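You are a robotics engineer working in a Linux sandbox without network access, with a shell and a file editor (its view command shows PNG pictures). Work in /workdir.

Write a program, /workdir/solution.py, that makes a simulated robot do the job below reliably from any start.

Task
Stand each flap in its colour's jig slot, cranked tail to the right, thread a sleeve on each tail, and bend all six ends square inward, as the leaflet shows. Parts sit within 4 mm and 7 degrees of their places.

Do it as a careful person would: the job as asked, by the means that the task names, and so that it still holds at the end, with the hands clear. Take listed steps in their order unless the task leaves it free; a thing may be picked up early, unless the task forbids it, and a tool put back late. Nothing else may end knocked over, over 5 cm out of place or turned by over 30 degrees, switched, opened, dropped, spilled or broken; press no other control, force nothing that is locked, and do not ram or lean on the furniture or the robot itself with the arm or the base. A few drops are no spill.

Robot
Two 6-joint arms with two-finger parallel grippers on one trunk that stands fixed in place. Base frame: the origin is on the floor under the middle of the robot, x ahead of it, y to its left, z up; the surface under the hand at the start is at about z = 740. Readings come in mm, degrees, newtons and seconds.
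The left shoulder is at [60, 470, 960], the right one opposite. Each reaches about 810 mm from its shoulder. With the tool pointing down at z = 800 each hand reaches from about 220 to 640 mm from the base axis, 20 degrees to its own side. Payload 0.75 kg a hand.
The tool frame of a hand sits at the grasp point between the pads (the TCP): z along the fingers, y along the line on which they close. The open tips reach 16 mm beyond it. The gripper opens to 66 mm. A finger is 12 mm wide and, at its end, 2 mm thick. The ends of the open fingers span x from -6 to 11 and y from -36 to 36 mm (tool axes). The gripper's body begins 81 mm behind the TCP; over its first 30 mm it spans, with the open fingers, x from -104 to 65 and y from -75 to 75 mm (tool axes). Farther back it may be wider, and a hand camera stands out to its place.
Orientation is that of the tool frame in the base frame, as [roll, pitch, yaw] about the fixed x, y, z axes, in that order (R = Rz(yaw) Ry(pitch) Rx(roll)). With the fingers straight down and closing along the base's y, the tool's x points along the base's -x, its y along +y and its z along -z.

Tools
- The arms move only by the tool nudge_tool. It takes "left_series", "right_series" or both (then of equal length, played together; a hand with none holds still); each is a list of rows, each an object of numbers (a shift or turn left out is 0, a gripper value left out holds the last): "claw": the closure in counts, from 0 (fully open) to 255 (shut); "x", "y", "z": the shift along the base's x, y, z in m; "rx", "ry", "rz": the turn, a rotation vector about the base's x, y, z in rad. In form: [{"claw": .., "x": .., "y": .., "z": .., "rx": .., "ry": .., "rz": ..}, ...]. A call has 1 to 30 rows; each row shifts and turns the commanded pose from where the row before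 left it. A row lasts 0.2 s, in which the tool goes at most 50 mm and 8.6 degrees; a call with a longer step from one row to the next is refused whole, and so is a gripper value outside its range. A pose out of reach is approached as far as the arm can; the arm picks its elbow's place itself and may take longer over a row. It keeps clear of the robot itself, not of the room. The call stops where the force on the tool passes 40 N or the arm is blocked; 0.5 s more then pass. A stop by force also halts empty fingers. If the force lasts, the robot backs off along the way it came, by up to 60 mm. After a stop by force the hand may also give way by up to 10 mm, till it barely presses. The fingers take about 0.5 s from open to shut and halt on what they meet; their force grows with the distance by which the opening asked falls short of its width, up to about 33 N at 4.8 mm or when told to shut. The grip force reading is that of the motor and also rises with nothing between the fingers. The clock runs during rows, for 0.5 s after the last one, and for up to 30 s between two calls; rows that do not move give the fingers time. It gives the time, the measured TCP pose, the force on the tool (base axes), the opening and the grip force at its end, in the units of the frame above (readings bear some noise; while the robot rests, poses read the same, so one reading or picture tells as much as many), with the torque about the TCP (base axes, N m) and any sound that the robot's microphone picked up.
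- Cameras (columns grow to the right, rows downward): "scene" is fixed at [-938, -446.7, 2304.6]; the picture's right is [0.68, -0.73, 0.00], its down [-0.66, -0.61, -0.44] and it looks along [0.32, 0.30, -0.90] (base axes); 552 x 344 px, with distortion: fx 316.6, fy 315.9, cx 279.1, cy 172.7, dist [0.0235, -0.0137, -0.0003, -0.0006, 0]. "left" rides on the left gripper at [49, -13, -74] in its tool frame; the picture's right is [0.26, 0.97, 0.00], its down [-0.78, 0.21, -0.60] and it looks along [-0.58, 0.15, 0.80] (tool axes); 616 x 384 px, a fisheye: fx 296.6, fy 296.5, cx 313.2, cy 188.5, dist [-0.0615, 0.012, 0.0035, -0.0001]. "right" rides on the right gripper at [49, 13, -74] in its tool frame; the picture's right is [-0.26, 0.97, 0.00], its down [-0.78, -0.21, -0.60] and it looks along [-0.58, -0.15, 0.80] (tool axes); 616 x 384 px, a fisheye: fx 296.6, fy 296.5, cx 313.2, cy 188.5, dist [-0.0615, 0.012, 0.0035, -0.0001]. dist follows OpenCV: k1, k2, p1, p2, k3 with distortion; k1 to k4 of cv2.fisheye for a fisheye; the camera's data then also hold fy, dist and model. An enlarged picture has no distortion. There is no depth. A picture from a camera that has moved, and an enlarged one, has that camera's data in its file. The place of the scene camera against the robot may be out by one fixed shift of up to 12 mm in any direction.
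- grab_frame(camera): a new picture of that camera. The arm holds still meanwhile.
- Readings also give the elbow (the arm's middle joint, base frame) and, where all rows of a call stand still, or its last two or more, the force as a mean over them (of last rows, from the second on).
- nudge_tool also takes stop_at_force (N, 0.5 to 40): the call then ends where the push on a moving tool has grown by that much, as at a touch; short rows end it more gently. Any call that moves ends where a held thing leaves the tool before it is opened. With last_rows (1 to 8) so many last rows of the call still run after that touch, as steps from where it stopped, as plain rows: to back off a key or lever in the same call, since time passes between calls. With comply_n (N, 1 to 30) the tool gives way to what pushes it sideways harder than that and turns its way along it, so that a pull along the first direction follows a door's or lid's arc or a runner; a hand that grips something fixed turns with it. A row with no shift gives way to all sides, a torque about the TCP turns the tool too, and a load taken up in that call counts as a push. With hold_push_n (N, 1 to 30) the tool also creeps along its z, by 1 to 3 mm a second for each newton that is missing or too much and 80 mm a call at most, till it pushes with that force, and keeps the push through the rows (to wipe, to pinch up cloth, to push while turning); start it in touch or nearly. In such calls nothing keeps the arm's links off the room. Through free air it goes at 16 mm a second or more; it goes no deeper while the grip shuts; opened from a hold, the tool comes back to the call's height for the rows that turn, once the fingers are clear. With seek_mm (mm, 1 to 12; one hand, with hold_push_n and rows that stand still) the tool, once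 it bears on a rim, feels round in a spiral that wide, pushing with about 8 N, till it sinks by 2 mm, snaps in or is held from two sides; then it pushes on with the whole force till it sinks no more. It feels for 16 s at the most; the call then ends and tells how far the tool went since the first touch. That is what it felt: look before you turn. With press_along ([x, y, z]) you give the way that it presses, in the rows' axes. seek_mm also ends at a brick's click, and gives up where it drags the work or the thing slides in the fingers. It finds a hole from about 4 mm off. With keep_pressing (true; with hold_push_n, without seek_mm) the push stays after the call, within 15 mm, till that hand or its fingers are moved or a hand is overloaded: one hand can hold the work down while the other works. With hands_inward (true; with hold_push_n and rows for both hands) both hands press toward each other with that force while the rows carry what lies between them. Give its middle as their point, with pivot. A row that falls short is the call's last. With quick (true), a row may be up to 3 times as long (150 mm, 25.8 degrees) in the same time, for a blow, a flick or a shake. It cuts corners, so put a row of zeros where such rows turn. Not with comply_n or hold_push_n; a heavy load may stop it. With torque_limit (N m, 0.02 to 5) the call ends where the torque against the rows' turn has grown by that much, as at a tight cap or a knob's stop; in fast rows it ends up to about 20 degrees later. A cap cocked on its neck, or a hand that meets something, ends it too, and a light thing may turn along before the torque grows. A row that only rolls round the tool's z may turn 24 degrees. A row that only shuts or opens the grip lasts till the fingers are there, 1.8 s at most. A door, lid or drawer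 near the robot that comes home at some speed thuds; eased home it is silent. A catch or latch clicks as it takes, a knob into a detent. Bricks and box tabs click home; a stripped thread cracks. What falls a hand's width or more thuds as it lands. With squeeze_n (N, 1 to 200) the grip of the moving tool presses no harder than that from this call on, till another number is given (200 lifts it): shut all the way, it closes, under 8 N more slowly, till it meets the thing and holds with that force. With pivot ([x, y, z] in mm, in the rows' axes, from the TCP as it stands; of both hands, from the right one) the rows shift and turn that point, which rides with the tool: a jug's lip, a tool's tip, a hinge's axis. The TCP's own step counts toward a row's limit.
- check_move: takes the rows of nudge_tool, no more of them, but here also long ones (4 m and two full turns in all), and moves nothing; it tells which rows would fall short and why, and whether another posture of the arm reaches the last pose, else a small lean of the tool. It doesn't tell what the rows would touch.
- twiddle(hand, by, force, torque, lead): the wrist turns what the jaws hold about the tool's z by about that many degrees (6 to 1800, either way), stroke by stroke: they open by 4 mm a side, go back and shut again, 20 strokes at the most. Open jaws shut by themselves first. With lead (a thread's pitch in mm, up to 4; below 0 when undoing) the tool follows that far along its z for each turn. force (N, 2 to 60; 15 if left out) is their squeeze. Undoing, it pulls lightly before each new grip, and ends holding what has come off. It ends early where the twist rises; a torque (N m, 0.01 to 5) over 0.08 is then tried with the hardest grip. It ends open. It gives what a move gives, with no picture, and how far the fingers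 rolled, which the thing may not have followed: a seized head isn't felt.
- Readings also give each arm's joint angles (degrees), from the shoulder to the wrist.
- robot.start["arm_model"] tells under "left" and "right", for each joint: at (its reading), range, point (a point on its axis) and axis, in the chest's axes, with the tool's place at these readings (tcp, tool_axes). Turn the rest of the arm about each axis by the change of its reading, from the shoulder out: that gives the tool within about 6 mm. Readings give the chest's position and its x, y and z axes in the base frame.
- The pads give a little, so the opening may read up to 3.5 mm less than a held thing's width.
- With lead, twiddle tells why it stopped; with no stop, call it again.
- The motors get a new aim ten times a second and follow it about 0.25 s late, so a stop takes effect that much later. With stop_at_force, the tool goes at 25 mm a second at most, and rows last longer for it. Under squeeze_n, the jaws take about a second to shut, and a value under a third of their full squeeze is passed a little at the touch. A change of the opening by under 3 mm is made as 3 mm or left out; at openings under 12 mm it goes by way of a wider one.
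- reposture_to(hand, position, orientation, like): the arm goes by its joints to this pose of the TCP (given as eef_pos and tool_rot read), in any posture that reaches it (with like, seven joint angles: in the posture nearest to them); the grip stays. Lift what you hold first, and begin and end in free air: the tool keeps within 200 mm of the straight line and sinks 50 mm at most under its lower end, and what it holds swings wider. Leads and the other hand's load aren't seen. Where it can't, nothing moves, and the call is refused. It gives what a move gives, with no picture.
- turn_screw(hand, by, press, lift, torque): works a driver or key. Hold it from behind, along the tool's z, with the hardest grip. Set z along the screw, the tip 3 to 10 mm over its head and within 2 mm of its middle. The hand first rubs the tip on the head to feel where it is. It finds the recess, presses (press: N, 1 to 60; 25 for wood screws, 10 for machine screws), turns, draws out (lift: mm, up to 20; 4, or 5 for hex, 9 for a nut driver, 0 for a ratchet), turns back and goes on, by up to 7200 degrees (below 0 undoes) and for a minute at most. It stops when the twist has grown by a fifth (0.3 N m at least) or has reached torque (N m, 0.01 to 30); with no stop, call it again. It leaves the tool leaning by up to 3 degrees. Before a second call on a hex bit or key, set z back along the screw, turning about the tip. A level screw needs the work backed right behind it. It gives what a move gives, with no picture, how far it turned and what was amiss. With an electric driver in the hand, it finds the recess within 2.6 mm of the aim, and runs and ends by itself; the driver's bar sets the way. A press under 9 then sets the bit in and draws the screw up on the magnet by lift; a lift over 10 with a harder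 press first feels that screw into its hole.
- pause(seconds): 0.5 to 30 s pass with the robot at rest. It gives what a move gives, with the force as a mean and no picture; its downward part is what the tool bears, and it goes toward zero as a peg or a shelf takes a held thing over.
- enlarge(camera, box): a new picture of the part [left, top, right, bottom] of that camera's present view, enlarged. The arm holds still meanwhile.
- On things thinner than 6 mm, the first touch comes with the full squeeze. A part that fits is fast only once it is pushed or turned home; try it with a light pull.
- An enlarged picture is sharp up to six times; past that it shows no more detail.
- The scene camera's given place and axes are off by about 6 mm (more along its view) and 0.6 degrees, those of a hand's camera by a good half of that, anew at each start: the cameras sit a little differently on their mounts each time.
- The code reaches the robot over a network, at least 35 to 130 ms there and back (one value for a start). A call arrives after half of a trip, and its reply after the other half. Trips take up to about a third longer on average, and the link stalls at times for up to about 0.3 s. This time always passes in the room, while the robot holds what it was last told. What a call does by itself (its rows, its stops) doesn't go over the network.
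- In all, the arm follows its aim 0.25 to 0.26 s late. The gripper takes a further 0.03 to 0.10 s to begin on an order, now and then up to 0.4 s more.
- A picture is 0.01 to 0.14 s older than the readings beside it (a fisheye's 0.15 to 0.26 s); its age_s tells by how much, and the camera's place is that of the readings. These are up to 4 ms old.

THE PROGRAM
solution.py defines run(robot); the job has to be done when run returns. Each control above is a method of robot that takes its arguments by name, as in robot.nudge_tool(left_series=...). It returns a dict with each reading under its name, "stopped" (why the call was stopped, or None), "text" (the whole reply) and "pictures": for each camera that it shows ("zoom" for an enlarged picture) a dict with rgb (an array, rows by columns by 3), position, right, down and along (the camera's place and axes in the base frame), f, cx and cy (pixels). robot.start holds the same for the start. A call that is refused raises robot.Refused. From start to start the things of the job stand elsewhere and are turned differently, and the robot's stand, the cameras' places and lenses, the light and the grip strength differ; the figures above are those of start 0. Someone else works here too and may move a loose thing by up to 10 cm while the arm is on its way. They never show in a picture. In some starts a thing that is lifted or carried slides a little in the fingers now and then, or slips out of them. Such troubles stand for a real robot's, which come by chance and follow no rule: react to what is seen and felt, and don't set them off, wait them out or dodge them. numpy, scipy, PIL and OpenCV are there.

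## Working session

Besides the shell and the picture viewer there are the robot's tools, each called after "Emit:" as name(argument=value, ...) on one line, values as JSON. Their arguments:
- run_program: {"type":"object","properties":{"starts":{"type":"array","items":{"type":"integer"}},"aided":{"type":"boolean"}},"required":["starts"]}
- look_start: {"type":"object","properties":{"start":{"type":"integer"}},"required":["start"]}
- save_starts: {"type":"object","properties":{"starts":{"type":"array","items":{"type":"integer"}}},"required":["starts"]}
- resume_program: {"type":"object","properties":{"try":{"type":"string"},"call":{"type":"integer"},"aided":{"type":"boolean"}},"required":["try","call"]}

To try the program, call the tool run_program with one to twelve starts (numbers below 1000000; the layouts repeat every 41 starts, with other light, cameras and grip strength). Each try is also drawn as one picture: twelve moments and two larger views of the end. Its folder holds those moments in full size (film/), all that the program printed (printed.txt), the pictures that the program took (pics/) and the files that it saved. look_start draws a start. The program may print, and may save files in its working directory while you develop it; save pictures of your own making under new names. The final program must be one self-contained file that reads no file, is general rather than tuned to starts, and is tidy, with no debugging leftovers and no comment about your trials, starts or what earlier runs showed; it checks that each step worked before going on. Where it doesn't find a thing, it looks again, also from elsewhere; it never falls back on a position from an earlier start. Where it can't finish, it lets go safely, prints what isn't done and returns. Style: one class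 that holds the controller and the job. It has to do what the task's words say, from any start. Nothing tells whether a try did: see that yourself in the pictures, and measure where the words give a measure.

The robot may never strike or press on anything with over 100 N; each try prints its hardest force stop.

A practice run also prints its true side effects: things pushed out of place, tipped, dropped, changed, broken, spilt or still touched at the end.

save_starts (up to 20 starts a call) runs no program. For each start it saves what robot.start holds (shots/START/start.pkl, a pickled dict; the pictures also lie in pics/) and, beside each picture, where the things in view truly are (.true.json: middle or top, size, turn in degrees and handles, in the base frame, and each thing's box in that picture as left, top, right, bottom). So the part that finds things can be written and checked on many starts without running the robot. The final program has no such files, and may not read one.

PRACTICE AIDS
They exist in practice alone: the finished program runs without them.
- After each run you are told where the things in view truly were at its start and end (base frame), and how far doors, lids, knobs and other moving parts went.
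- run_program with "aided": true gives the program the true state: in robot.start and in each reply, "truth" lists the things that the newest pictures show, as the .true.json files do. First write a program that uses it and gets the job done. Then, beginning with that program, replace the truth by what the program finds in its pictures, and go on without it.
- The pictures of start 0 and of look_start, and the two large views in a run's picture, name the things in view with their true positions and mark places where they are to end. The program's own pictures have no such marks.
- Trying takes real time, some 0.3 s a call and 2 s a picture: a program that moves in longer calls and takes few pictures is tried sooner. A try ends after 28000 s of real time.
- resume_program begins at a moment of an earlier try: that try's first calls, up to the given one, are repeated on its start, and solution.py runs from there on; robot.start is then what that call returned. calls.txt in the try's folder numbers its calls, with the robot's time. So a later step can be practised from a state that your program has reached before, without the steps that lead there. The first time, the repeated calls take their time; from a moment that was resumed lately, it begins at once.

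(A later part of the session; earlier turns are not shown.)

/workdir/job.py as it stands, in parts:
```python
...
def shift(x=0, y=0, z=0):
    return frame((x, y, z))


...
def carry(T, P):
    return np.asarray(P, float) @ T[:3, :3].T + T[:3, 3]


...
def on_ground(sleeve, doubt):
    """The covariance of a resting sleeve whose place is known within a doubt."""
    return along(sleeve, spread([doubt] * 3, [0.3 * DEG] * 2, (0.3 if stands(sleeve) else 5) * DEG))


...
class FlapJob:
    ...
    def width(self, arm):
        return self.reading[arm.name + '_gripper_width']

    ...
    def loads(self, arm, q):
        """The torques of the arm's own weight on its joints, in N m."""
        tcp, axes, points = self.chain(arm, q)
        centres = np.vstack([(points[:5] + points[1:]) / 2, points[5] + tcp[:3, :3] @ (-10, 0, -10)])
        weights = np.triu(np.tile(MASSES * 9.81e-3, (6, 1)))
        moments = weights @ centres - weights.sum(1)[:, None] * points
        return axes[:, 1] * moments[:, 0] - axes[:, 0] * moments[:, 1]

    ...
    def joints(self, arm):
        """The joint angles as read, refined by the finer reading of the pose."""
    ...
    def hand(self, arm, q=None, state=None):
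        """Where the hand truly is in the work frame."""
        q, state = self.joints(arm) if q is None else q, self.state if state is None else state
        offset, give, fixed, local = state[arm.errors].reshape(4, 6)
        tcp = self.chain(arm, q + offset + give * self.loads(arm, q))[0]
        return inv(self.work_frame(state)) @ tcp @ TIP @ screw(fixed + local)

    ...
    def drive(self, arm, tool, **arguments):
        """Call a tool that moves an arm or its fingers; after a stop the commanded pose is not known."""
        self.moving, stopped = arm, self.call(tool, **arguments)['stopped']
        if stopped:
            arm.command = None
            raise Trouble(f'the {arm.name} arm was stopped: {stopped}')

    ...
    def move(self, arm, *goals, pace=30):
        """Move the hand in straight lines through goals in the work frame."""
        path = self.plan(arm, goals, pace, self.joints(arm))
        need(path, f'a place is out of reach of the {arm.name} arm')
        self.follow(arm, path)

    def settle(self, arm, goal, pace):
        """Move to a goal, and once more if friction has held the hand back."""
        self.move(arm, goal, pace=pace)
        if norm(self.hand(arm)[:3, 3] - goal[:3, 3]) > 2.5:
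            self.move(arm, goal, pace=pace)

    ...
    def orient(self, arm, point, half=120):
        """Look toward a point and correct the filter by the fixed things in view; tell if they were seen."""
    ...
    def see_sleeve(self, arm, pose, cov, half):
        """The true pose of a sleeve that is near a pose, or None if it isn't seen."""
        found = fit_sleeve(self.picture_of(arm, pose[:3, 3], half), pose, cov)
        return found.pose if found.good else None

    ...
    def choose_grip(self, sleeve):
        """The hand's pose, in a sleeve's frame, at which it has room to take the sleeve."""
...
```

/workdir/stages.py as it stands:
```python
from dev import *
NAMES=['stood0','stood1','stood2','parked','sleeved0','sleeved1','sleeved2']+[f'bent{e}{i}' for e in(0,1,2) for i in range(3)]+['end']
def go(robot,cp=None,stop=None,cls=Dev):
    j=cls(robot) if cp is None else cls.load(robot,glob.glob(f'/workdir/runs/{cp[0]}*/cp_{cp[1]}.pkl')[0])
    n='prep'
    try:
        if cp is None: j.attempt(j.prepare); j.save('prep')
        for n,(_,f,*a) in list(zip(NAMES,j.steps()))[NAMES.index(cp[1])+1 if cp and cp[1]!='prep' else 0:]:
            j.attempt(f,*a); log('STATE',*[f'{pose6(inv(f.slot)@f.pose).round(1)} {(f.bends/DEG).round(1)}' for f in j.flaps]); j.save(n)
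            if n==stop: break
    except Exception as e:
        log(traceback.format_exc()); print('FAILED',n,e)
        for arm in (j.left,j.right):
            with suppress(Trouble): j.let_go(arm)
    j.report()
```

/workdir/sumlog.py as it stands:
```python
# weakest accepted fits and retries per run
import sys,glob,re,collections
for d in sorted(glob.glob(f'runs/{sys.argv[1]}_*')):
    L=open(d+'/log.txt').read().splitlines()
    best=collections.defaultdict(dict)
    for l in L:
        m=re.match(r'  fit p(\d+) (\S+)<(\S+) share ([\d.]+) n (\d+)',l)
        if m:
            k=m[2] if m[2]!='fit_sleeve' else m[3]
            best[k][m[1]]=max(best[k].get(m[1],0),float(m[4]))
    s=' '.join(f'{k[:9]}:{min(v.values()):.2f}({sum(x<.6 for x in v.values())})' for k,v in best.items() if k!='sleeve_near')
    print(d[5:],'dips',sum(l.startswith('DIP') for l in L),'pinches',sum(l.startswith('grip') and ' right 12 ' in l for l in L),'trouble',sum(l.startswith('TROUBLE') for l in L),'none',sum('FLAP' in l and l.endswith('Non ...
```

```bash
cd /workdir && python sumlog.py 045; python chk2.py 045 | head -16; n=$(grep -n STOPPED runs/045_start27340/log.txt | head -1 | cut -d: -f1); sed -n "$((n-16)),$((n+4))p" runs/045_start27340/log.txt | cut -c1-700; grep -l STOPPED runs/03[67]*/log.txt
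```

```text
045_start27340 dips 6 pinches 6 trouble 1 none 0 calibrate:0.94(0) fit_furni:0.65(0) see_flap:0.64(0) see_sleev:0.63(0) see_held_:0.72(0)
045_start293 dips 7 pinches 6 trouble 0 none 0 calibrate:0.93(0) fit_furni:0.63(0) see_flap:0.58(1) see_sleev:0.64(0) see_held_:0.73(0)
045_start298 dips 6 pinches 6 trouble 0 none 0 calibrate:0.85(0) fit_furni:0.64(0) see_flap:0.64(0) see_sleev:0.63(0) see_held_:0.70(0)
045_start402113 dips 6 pinches 6 trouble 0 none 0 calibrate:0.93(0) fit_furni:0.61(0) see_flap:0.72(0) see_sleev:0.66(0) see_held_:0.73(0)
045_start48817 dips 6 pinches 6 trouble 0 none 0 calibrate:0.95(0) fit_furni:0.66(0) see_flap:0.73(0) see_sleev:0.69(0) see_held_:0.74(0)
045_start724985 dips 6 pinches 6 trouble 0 none 1 calibrate:0.95(0) fit_furni:0.56(4) see_flap:0.49(3) see_sleev:0.59(1) see_held_:0.68(0)
045_start776839 dips 6 pinches 6 trouble 0 none 0 calibrate:0.96(0) fit_furni:0.60(0) see_flap:0.72(0) see_sleev:0.63(0) see_held_:0.72(0)
045_start968127 dips 6 pinches 7 trouble 0 none 0 calibrate:0.92(0) fit_furni:0.67(0) see_flap:0.69(0) see_sleev:0.63(0) see_held_:0.74(0)
('left', 'face_slot') 24 [0.11 0.16 0.17 0.18]
('left', 'pick_flap') 48 [0.07 0.1  0.16 0.2 ]
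('left', 'tour') 8 [0.09 0.13 0.13 0.14]
('right', 'bend_end') 2 [0.36 0.42 0.44 0.44]
('right', 'dip') 31 [0.06 0.18 0.28 0.28]
('right', 'face_slot') 24 [0.05 0.11 0.16 0.18]
('right', 'find_sleeve') 25 [0.2  0.3  1.02 1.17]
('right', 'insert_flap') 24 [0.05 0.11 0.12 0.12]
('right', 'label_colours') 8 [0.03 0.06 0.09 0.1 ]
('right', 'pick_sleeve') 5 [0.34 0.39 0.41 0.41]
('right', 'thread_sleeve') 22 [0.15 0.37 0.43 0.43]
1.2 045_start48817 96 right find_sleeve q5 66 [-0.12 -0.09 -0.11] 0.89 295
0.5 045_start298 116 right find_sleeve q5 66 [ 0.02 -0.08 -0.  ] 0.82 305
0.4 045_start402113 149 right bend_end q5 -82 [ 0.06 -0.04  0.08] 0.91 106
0.4 045_start298 113 right thread_sleeve q5 48 [-0.   -0.01 -0.13] 0.73 143
0.4 045_start776839 104 right thread_sleeve q5 52 [-0.03  0.03  0.05] 0.71 110
  fit p77 fit_sleeve<sleeve_near share 0.61 n 163 chi 15 x [-4.62  1.14 -3.19  0.   -0.02 -0.  ] sd [0.77 0.3  1.24 0.3  0.3  0.3 ] 0.0s
  fit p78 fit_sleeve<see_sleeve share 0.67 n 163 chi 0 x [ 0.27  0.02 -0.12  0.03 -0.03 -0.  ] sd [0.64 0.26 1.08 0.28 0.28 0.3 ] 0.0s
  fit p78 fit_sleeve<see_sleeve share 0.66 n 166 chi 0 x [ 0.25  0.02 -0.11  0.02 -0.04  0.  ] sd [0.64 0.26 1.08 0.28 0.27 0.3 ] 0.1s
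  fit p78 fit_sleeve<see_sleeve share 0.67 n 163 chi 0 x [ 0.23  0.   -0.06 -0.02 -0.05  0.  ] sd [0.64 0.26 1.07 0.28 0.27 0.3 ] 0.0s
grip c242 right 30 -> 29.6 0.1 [0.0, -0.2, 1.0]
move c243 t341 right pick_sleeve at [ -64.2 -311.2   99.1] err [ 0.2 -0.6 -1.5] q [ -44.   15.  111.   36.   61. -108.] dq [-0.06  0.24 -0.01  0.11 -0.19 -0.26] F [-0.2, 0.1, -1.3] w 29.6
  fit p79 fit_furniture<orient share 0.71 n 431 chi 0 x [ 0.54  0.16  0.13  0.04 -0.04 -0.12] sd [0.67 0.57 0.46 0.12 0.12 0.09] 0.1s
  fit p80 fit_sleeve<see_sleeve share 0.77 n 160 chi 0 x [-0.25 -0.41 -0.09  0.01  0.   -0.01] sd [0.41 0.39 0.61 0.24 0.25 0.3 ] 0.1s
  fit p80 fit_sleeve<see_sleeve share 0.80 n 157 chi 0 x [-0.46 -0.65  0.25 -0.04 -0.06 -0.  ] sd [0.39 0.38 0.59 0.25 0.24 0.3 ] 0.1s
  fit p80 fit_sleeve<see_sleeve share 0.80 n 157 chi 0 x [-0.31 -0.47  0.01 -0.   -0.03 -0.  ] sd [0.39 0.38 0.58 0.24 0.24 0.3 ] 0.1s
move c247 t344 right pick_sleeve at [ -40.2 -281.4   31.6] err [-1.3 -0.6  0.1] q [ -38.   23.  114.   43.   50. -112.] dq [-0.23 -0.11  0.21  0.1   0.01 -0.07] F [0.9, -0.6, -1.9] w 29.6
  fit p81 fit_furniture<orient share 0.76 n 213 chi 2 x [-0.3   0.55  0.77  0.07  0.16 -0.04] sd [0.52 0.41 0.52 0.11 0.15 0.13] 0.1s
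  fit p82 fit_sleeve<see_sleeve share 0.79 n 154 chi 1 x [ 0.54  0.89 -0.02  0.06  0.05  0.01] sd [0.19 0.17 0.2  0.2  0.21 0.29] 0.1s
  fit p82 fit_sleeve<see_sleeve share 0.79 n 154 chi 0 x [ 0.36  0.69  0.18 -0.03 -0.07  0.02] sd [0.19 0.18 0.2  0.21 0.21 0.3 ] 0.1s
  fit p82 fit_sleeve<see_sleeve share 0.81 n 151 chi 1 x [ 0.54  0.89 -0.02  0.03  0.05 -0.02] sd [0.2  0.18 0.21 0.21 0.21 0.29] 0.0s
move c251 t348 right pick_sleeve at [ -28.1 -269.8    6.8] err [ 0.4 -1.2  1.3] q [ -36.   27.  114.   46.   46. -115.] dq [-0.1  -0.21  0.01  0.02 -0.08 -0.12] F [-0.3, 0.5, -0.9] w 29.6
STOPPED 252 t: 348.6
left_eef_pos: [330.9, 326.5, 1067.5]
left_tool_rot: [-178.7, 10.4, -179.1]
left_wrist_force: [-0.6, 0.9, 0.8]
left_mean force: [0.05, -0.44, 0.07]
runs/036_start290/log.txt
```

```bash
cd /workdir && n=$(grep -n STOPPED runs/045_start27340/log.txt | head -1 | cut -d: -f1); sed -n "$((n+5)),$((n+50))p" runs/045_start27340/log.txt | grep -v "^left\|fit p7" | cut -c1-260; echo; n=$(grep -n STOPPED runs/036_start290/log.txt | head -1 | cut -d: -f1); sed -n "$((n-3)),$((n+22))p" runs/036_start290/log.txt | grep -v "^left" | cut -c1-260; echo; grep -h -B1 "grip.* right 0 -> [6-9]" runs/045_*/log.txt | awk '/^move/{printf "%s | ", substr($0,index($0,"err"),24)} /^grip/{print $6,$7,$8,$9,$10}'
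```

```text
right_eef_pos: [432.2, -613.2, 796.2]
right_tool_rot: [176.9, 31.2, -137.2]
right_wrist_force: [-2.5, -0.6, 4.9]
right_mean force: [-2.02, 0.11, 3.09]
right_torque: [-0.09, 0.02, 0.09]
right_gripper_width: 8.2
right_finger_force: 33.3
right_joint angles: [-36.1, 26.
TROUBLE c252 p83 thread_sleeve>fetch_sleeve>pick_sleeve>grip>grip>drive: the right arm was stopped: stopped in row 1 (right hand): the force on the tool passed its limit at 40 N (the readings are from after the stop); the commanded pose is now the measured one
grip c253 right 20 -> 20.0 0.0 [-2.7, 1.5, 0.8]
move c254 t352 right withdraw at [ -42.6 -285.9   46. ] err [ 0.9  1.2 -2.3] q [ -39.   21.  114.   42.   52. -111.] dq [ 0.17  0.41 -0.05  0.3  -0.18  0.31] F [-0.8, 0.1, -0.8] w 20.0
grip c255 right 66 -> 66.0 0.1 [-0.6, 0.6, -0.4]
move c257 t358 right find_sleeve at [-123.2 -357.6  206.5] err [ 1.   1.3 -0.7] q [-46.  -4. 109.  15.  67. -55.] dq [ 0.33 -0.14  0.31 -0.09 -0.43  0.3 ] F [-1.4, 1.9, -1.1] w 66.0
  fit p83 fit_furniture<orient share 0.90 n 493 chi 1 x [ 0.24 -0.02  0.09 -0.02 -0.04 -0.22] sd [0.92 0.73 0.42 0.13 0.13 0.07] 0.1s
  fit p84 fit_sleeve<sleeve_near share 0.64 n 163 chi 0 x [ 0.06 -0.18 -0.01  0.01  0.01 -0.  ] sd [0.76 0.19 1.25 0.3  0.3  0.3 ] 0.0s
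  fit p84 fit_sleeve<sleeve_near share 0.64 n 163 chi 0 x [ 0.04 -0.19 -0.02  0.01  0.01  0.  ] sd [0.76 0.19 1.25 0.3  0.3  0.3 ] 0.0s
  fit p84 fit_sleeve<sleeve_near share 0.63 n 166 chi 0 x [ 0.06 -0.22 -0.01  0.01  0.01 -0.  ] sd [0.76 0.19 1.25 0.3  0.3  0.3 ] 0.0s
  fit p84 fit_sleeve<sleeve_near share 0.63 n 163 chi 0 x [-0.24  0.1  -0.13 -0.   -0.   -0.  ] sd [0.75 0.41 1.22 0.3  0.3  0.3 ] 0.0s
  fit p84 fit_sleeve<sleeve_near share 0.61 n 166 chi 0 x [-0.22  0.06 -0.15 -0.   -0.   -0.  ] sd [0.75 0.41 1.22 0.3  0.3  0.3 ] 0.0s
  fit p84 fit_sleeve<sleeve_near share 0.63 n 163 chi 0 x [-0.25  0.12 -0.15 -0.   -0.    0.  ] sd [0.75 0.41 1.22 0.3  0.3  0.3 ] 0.0s
  fit p84 fit_sleeve<sleeve_near share 0.59 n 166 chi 0 x [ 0.15 -0.09 -0.01  0.02 -0.   -0.  ] sd [0.77 0.21 1.25 0.3  0.3  0.3 ] 0.0s
  fit p84 fit_sleeve<sleeve_near share 0.60 n 163 chi 0 x [ 0.14 -0.1  -0.01  0.01  0.    0.  ] sd [0.77 0.22 1.25 0.3  0.3  0.3 ] 0.0s
  fit p84 fit_sleeve<sleeve_near share 0.63 n 163 chi 0 x [ 0.16 -0.08 -0.    0.01 -0.   -0.  ] sd [0.77 0.21 1.25 0.3  0.3  0.3 ] 0.0s
  fit p84 fit_sleeve<sleeve_near share 0.66 n 163 chi 15 x [-4.92 -0.76 -3.11  0.01 -0.01  0.  ] sd [0.77 0.19 1.26 0.3  0.3  0.3 ] 0.0s
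  fit p84 fit_sleeve<sleeve_near share 0.63 n 163 chi 15 x [-4.91 -0.7  -3.12  0.01 -0.01  0.  ] sd [0.77 0.2  1.26 0.3  0.3  0.3 ] 0.0s
  fit p84 fit_sleeve<sleeve_near share 0.64 n 166 chi 15 x [-4.91 -0.8  -3.11  0.01 -0.01 -0.  ] sd [0.77 0.2  1.26 0.3  0.3  0.3 ] 0.0s
  fit p84 fit_sleeve<sleeve_near share 0.61 n 166 chi 15 x [-4.79  0.54 -3.1   0.01 -0.02 -0.  ] sd [0.77 0.21 1.25 0.3  0.3  0.3 ] 0.0s
  fit p84 fit_sleeve<sleeve_near share 0.61 n 163 chi 15 x [-4.82  0.51 -3.08  0.   -0.02  0.  ] sd [0.77 0.21 1.25 0.3  0.3  0.3 ] 0.0s
  fit p84 fit_sleeve<sleeve_near share 0.63 n 163 chi 14 x [-4.77  0.54 -3.09  0.   -0.02 -0.  ] sd [0.76 0.21 1.25 0.3  0.3  0.3 ] 0.0s
  fit p84 fit_sleeve<sleeve_near share 0.32 n 92 chi 0 x [ 0.29  0.53  0.33 -0.    0.   -0.  ] sd [0.78 0.43 1.23 0.3  0.3  0.3 ] 0.0s
  fit p84 fit_sleeve<sleeve_near share 0.33 n 93 chi 0 x [ 0.31  0.49  0.32  0.01  0.01 -0.  ] sd [0.78 0.46 1.23 0.3  0.3  0.3 ] 0.0s
  fit p84 fit_sleeve<sleeve_near share 0.30 n 93 chi 0 x [ 0.61 -0.28  0.23 -0.01  0.    0.  ] sd [0.76 0.48 1.23 0.3  0.3  0.3 ] 0.0s
  fit p85 fit_sleeve<see_sleeve share 0.68 n 163 chi 0 x [ 0.06  0.23 -0.14  0.01 -0.04 -0.  ] sd [0.62 0.33 1.05 0.27 0.27 0.3 ] 0.1s
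  fit p85 fit_sleeve<see_sleeve share 0.67 n 166 chi 0 x [ 0.08  0.25 -0.18  0.03 -0.03 -0.  ] sd [0.63 0.34 1.06 0.28 0.28 0.3 ] 0.1s
  fit p85 fit_sleeve<see_sleeve share 0.67 n 163 chi 0 x [ 0.11  0.27 -0.24  0.02 -0.04  0.01] sd [0.63 0.33 1.05 0.28 0.27 0.3 ] 0.1s
grip c262 right 30 -> 30.0 0.1 [-3.0, 1.4, -0.7]
move c263 t365 right pick_sleeve at [ -61.9 -307.2  102.9] err [2.1 3.  2.6] q [ -44.   15.  111.   36.   62. -107.] dq [ 0.51 -0.23 -0.21 -0.01  0.37  0.19] F [-0.6, 0.8, -1.6] w 30.0
  fit p86 fit_furniture<orient share 0.75 n 436 chi 1 x [ 0.74 -0.06 -0.08  0.03 -0.18 -0.15] sd [0.62 0.58 0.44 0.12 0.12 0.08] 0.1s
  fit p87 fit_sleeve<see_sleeve share 0.77 n 160 chi 0 x [ 0.09 -0.19 -0.11 -0.01 -0.02  0.  ] sd [0.41 0.39 0.63 0.25 0.25 0.3 ] 0.1s
  fit p87 fit_sleeve<see_sleeve share 0.79 n 157 chi 0 x [-0.11 -0.41  0.21 -0.01 -0.05 -0.01] sd [0.4  0.39 0.63 0.24 0.25 0.3 ] 0.1s
  fit p87 fit_sleeve<see_sleeve share 0.79 n 157 chi 0 x [-0.03 -0.3   0.07 -0.01 -0.01 -0.  ] sd [0.39 0.38 0.61 0.25 0.24 0.3 ] 0.1s

  fit p122 fit_sleeve<see_sleeve share 0.80 n 154 chi 0 x [-0.04 -0.42  0.14  0.01 -0.04  0.01] sd [0.18 0.16 0.18 0.2  0.2  0.29] 0.1s
  fit p122 fit_sleeve<see_sleeve share 0.84 n 151 chi 0 x [ 0.07 -0.32  0.04  0.01  0.   -0.01] sd [0.18 0.16 0.18 0.19 0.19 0.29] 0.2s
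move c262 t363 right pick_sleeve at [ -26.8 -390.1    6.2] err [ 1.3 -1.2  1.3] q [ -37.   28.  112.   43.   47. -118.] dq [-0.01 -0.18 -0.04  0.12 -0.22  0.01] F [1.3, -1.5, 0.1] w 30.0
STOPPED 263 t: 363.6
right_eef_pos: [429.7, -625.5, 792.8]
right_tool_rot: [178.9, 30.0, -132.0]
right_wrist_force: [-3.0, 0.2, 4.3]
right_mean force: [1.1, -1.45, 1.98]
right_torque: [-0.04, 0.0, -0.05]
right_gripper_width: 8.2
right_finger_force: 32.7
right_joint angles: [-37.2, 27.9, 
grip c263 right 0 -> 8.2 32.7 [-3.0, 0.2, 4.3]
move c264 t365 right pick_sleeve at [ -28.  -389.4   48.2] err [-0.3  0.4  0.7] q [ -37.   22.  112.   39.   52. -112.] dq [-0.03 -0.09  0.04  0.07  0.17  0.21] F [-3.0, 2.1, 0.0] w 9.4
  fit p123 fit_sleeve<see_held_sleeve share 0.77 n 121 chi 1 x [ 0.61  0.48 -1.54 -0.58 -0.07  0.08] sd [0.14 0.11 0.11 0.18 0.22 1.09] 0.1s
  fit p123 fit_sleeve<see_held_sleeve share 0.74 n 121 chi 1 x [ 0.56  0.46 -1.51 -0.42 -0.01 -0.19] sd [0.13 0.11 0.1  0.22 0.22 1.19] 0.1s
  fit p123 fit_sleeve<see_held_sleeve share 0.78 n 123 chi 1 x [ 0.55  0.45 -1.5  -0.51 -0.02 -0.25] sd [0.15 0.13 0.12 0.21 0.2  1.09] 0.1s

err [-0.8  0.6 -0.8] q [ | 8.2 32.5 [1.0, -0.8, -0.6]
err [-1.1 -1.8  0.1] q [ | 8.2 33.3 [-3.3, 1.8, -1.0]
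err [-0.3 -0.5 -1.5] q [ | 8.0 32.7 [-0.4, -0.8, 0.0]
err [-0.9 -0.  -1.5] q [ | 7.7 32.4 [-2.0, 0.6, -0.2]
err [-1.1  0.5 -0.9] q [ | 8.0 32.8 [-1.4, 1.7, 1.1]
err [ 0.6 -0.5 -0.4] q [ | 8.0 32.6 [-1.9, 0.7, 1.6]
err [-0.6 -0.6 -1.3] q [ | 8.1 27.4 [1.7, -0.8, -0.6]
err [ 0.1 -0.2 -0.3] q [ | 7.8 26.8 [-0.6, 0.1, 0.9]
err [-0.  -1.1  0.6] q [ | 7.8 26.8 [1.0, -0.6, -0.7]
err [-0.9  0.2 -0.7] q [ | 7.7 32.9 [0.0, 0.0, -0.1]
err [-0.   0.3 -0.3] q [ | 8.0 33.3 [-0.1, -0.7, -0.1]
err [-1.4 -0.3 -0.4] q [ | 8.0 32.9 [0.6, -0.7, -0.3]
err [-0.5 -0.4 -0.4] q [ | 8.0 33.2 [-1.4, 0.7, 0.6]
err [ 0.1  0.1 -0.3] q [ | 8.2 33.3 [0.8, 0.9, -0.7]
err [ 0.1  0.4 -0.4] q [ | 8.2 33.0 [-0.6, 0.6, 0.0]
err [-0.8 -0.5 -1. ] q [ | 8.0 21.2 [-0.3, 0.7, -0.1]
err [-0.9  1.2  0.1] q [ | 8.2 20.7 [0.7, 0.9, 0.6]
err [-0.4  0.4  0.7] q [ | 8.3 21.5 [0.2, -1.9, 0.3]
err [ 0.3 -0.2 -0.6] q [ | 8.1 19.8 [-2.1, 1.2, -0.3]
err [0.5 0.5 0.7] q [ -3 | 8.2 20.1 [0.3, -0.7, 0.5]
err [-1.1  1.1  0.4] q [ | 8.5 19.9 [-1.8, 1.3, 0.0]
err [-0.6 -0.7 -0.6] q [ | 8.0 30.2 [-0.5, -0.1, -0.7]
err [ 0.1 -1.4 -0.8] q [ | 7.8 30.3 [0.9, -0.7, -1.3]
err [-1.6 -0.5 -0.9] q [ | 7.8 29.7 [-2.6, 0.5, -0.1]
```

```bash
cd /workdir && grep CHECKPOINT runs/045_start27340/log.txt | head -6; cat > solution.py <<'EOF'
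import sys; sys.path.insert(0,'/workdir')
from stages import *
class Done(Exception): pass
class J(Dev):
    def pick_sleeve(s,sleeve):
        arm, grip = s.right, s.choose_grip(sleeve)
        s.grip(arm, 30)
        for go_, back, doubt in ((s.travel, 110, 4), (s.move, 30, 1.5)):
            go_(arm, sleeve @ grip @ shift(z=-back)); s.orient(arm, sleeve[:3, 3], 140)
            sleeve = s.see_sleeve(arm, sleeve, on_ground(sleeve, doubt), 45)
        for off in (2,-2,3,-3):
          for var in ('plain','two','soft'):
            s.move(arm, sleeve@grip@shift(0,off,-30)); s.settle(arm, sleeve@grip@shift(y=off), 10)
            e=carry(inv(sleeve@grip),s.hand(arm)[:3,3]); t=s.reading['t']; out=''
            try:
                if var=='two': s.grip(arm,17)
                if var=='soft':
                    s.drive(arm,'nudge_tool',right_series=[{'claw':255}]*3,squeeze_n=10); out=f"{s.width(arm)} {s.reading['right_finger_force']} >"
                    s.drive(arm,'nudge_tool',right_series=[{'claw':255}]*3,squeeze_n=200)
                else: s.grip(arm,0)
            except Trouble as tr: out+='STOP '+str(tr)[75:115]
            print(off,var,e.round(1),out,s.width(arm),s.reading['right_finger_force'],s.reading['right_wrist_force'],'%.1f'%(s.reading['t']-t))
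            s.grip(arm,30)
            if arm.command is None: arm.command = s.joints(arm) - SAG * s.loads(arm, s.joints(arm))
        s.move(arm, sleeve@grip@shift(0,0,-60))
        raise Done('done')
def run(robot): go(robot,cp=('045_start27340','parked'),stop='sleeved0',cls=J)
EOF
```

```text
CHECKPOINT prep call 56
CHECKPOINT stood0 call 117
CHECKPOINT stood1 call 175
CHECKPOINT stood2 call 234
CHECKPOINT parked call 235
CHECKPOINT sleeved0 call 298
```

Emit:
resume_program(try="045_start27340", call=235)

```text
start 27340: the program ran to its end; ended at 450 s after 78 calls; force stops 0; side effects: none; picture: runs/046_start27340/film.png
truly, at the start (base frame, mm): green leaf flap middle [435.0, -12.0, 820.0], turned 0.0 degrees; barrel sleeve middle [430.0, -610.0, 775.0], turned -90.0 degrees; white leaf flap middle [435.0, -77.0, 820.0], turned 0.0 degrees; barrel sleeve middle [430.0, -670.0, 775.0], turned -90.0 degrees; black leaf flap middle [435.0, 53.0, 820.0], turned 0.0 degrees; barrel sleeve middle [430.0, -730.0, 775.0], turned -90.0 degrees; white flap leg end middle [390.0, -75.0, 880.0], turned to 0.0 degrees (shut -110.0, open 110.0); black flap leg end middle [390.0, 55.0, 880.0], turned to -0.0 degrees (shut -110.0, open 110.0); green flap leg end middle [390.0, -10.0, 880.0], turned to -0.0 degrees (shut -110.0, open 110.0); flap jig middle [460.0, -340.0, 781.0], turned -90.0 degrees; flap work board middle [430.0, -340.0, 760.0], turned -90.0 degrees
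truly, at the end (base frame, mm): green leaf flap middle [461.0, -215.0, 836.0], turned -90.0 degrees; barrel sleeve middle [431.0, -610.0, 775.0], turned -154.0 degrees; white leaf flap middle [462.0, -346.0, 836.0], turned -90.0 degrees; barrel sleeve middle [430.0, -670.0, 775.0], turned -90.0 degrees; black leaf flap middle [462.0, -476.0, 836.0], turned -90.0 degrees; barrel sleeve middle [430.0, -730.0, 775.0], turned -90.0 degrees; green flap leg end middle [461.0, -170.0, 896.0], turned to -0.0 degrees (shut -110.0, open 110.0); flap jig middle [460.0, -340.0, 781.0], turned -90.0 degrees; flap work board middle [430.0, -340.0, 760.0], turned -90.0 degrees
truly, parts that move: white flap leg end turns from -110 (shut) to 110 (open) degrees: 0 at the start, 0 to 0 on the way, -0 at the end; black flap leg end turns from -110 (shut) to 110 (open) degrees: -0 at the start, -0 to -0 on the way, -0 at the end; green flap leg end turns from -110 (shut) to 110 (open) degrees: -0 at the start, -0 to -0 on the way, -0 at the end
2 plain [-0.   2.6  0.6]  8.0 33.2 [1.0, -0.9, -0.2] 1.3
2 two [ 0.1  1.5 -0.8]  8.0 32.9 [1.2, -0.9, 0.1] 2.7
2 soft [0.5 2.5 1.4] 8.0 21.9 > 8.0 22.2 [0.6, -0.1, 1.1] 3.8
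-2 plain [-0.1 -3.4  0.7]  8.2 32.7 [-1.1, -0.3, 0.9] 1.4
-2 two [ 0.1 -0.5  0.5]  8.2 33.1 [-1.3, 0.1, -0.5] 2.8
-2 soft [ 0.6 -1.1 -0.3] 8.4 19.7 > 8.4 19.6 [-1.2, 0.0, 0.4] 3.7
3 plain [-0.6  2.8  0.4]  8.2 33.2 [-0.3, 0.5, -0.8] 1.3
3 two [ 1.1  1.8 -1.4]  8.0 33.3 [1.2, -0.3, 0.0] 2.6
3 soft [-0.3  2.7 -0. ] 8.2 14.9 > 8.2 15.0 [0.7, -1.3, -0.9] 3.7
-3 plain [ 0.  -3.  -0.2]  7.8 33.7 [-3.0, 0.7, 0.9] 1.4
-3 two [ 1.4 -2.2  0.2]  7.8 33.2 [-1.6, -0.2, 1.9] 2.7
-3 soft [ 0.3 -4.  -0.6] 8.2 15.7 > 8.2 15.5 [-1.4, -0.4, 0.6] 3.9
FAILED sleeved0 done
```

```bash
cd /workdir && grep -E "share 0\.[0-5]|None" runs/045_start724985/log.txt | grep -E "fit_furniture|FLAP|see_sleeve" | cut -c1-170 | head -20
```

```text
  fit p4 fit_furniture<find_jig share 0.57 n 1368 chi 2 x [  5.23 -13.39 -12.93  -2.46  -0.86   0.92] sd [1.18 1.24 0.67 0.18 0.13 0.08] 0.6s
  FLAP p53 see_held_flap share 0.58 merit 0.58 n 28 moved [ 0.   0.1 -0.   0.1 -0.   0.1] bends [0.  0.1]
  FLAP p72 see_held_flap None
  fit p81 fit_furniture<orient share 0.59 n 220 chi 1 x [-0.01  0.79  0.23  0.17 -0.   -0.07] sd [0.59 0.33 0.45 0.09 0.16 0.14] 1.4s
  FLAP p125 see_tail share 0.52 merit 0.51 n 50 moved [ 0.2 -0.1  0.  -0.5  0.2  0. ] bends [0.3 0. ]
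  fit p135 fit_sleeve<see_sleeve share 0.53 n 166 chi 0 x [-0.25 -0.01 -0.37 -0.04  1.8   0.  ] sd [0.11 0.33 0.57 0.35 0.33 0.1 ] 0.0s
  fit p135 fit_sleeve<see_sleeve share 0.59 n 163 chi 0 x [-0.24 -0.25 -0.   -0.27  1.34  0.  ] sd [0.1  0.33 0.56 0.45 0.29 0.1 ] 0.1s
  fit p135 fit_sleeve<see_sleeve share 0.56 n 163 chi 0 x [-0.17  0.03 -0.46 -0.06  1.41 -0.  ] sd [0.1  0.33 0.57 0.36 0.32 0.1 ] 0.1s
  fit p143 fit_furniture<orient share 0.56 n 362 chi 1 x [ 0.09  0.34 -0.26 -0.02  0.02 -0.15] sd [0.57 0.53 0.37 0.12 0.16 0.11] 1.7s
  fit p143 fit_furniture<orient share 0.57 n 362 chi 0 x [-0.04  0.71 -0.26  0.03  0.05 -0.22] sd [0.7  0.64 0.42 0.14 0.2  0.11] 8.2s
  fit p154 fit_furniture<orient share 0.56 n 366 chi 1 x [ 0.21  0.5   0.28 -0.   -0.13 -0.06] sd [0.58 0.53 0.38 0.11 0.17 0.11] 1.3s
  fit p154 fit_furniture<orient share 0.56 n 367 chi 0 x [ 0.2   0.76  0.19  0.02 -0.16 -0.11] sd [0.7  0.63 0.45 0.13 0.21 0.12] 7.2s
  fit p156 fit_furniture<orient share 0.57 n 378 chi 1 x [0.16 0.31 0.6  0.04 0.   0.07] sd [0.5  0.49 0.41 0.12 0.17 0.13] 1.2s
  fit p158 fit_furniture<orient share 0.59 n 298 chi 0 x [-0.12  0.29  0.33 -0.04  0.02  0.05] sd [0.52 0.61 0.44 0.19 0.16 0.18] 0.8s
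```

```bash
cd /workdir && python - <<'EOF'
import cv2,glob,numpy as np
d='runs/045_start724985/o/'
ims=[cv2.resize(cv2.imread(sorted(glob.glob(d+f'{n:03d}_*'))[0]),(480,480)) for n in (72,125,143)]
cv2.imwrite('v.png',np.hstack(ims))
EOF
cp job.py solution.py; cp job.py old/job_j.py; python -m pyflakes solution.py 2>&1 | head; awk 'length>120' solution.py | wc -l
```

```text
python3.13: No module named pyflakes
0
```

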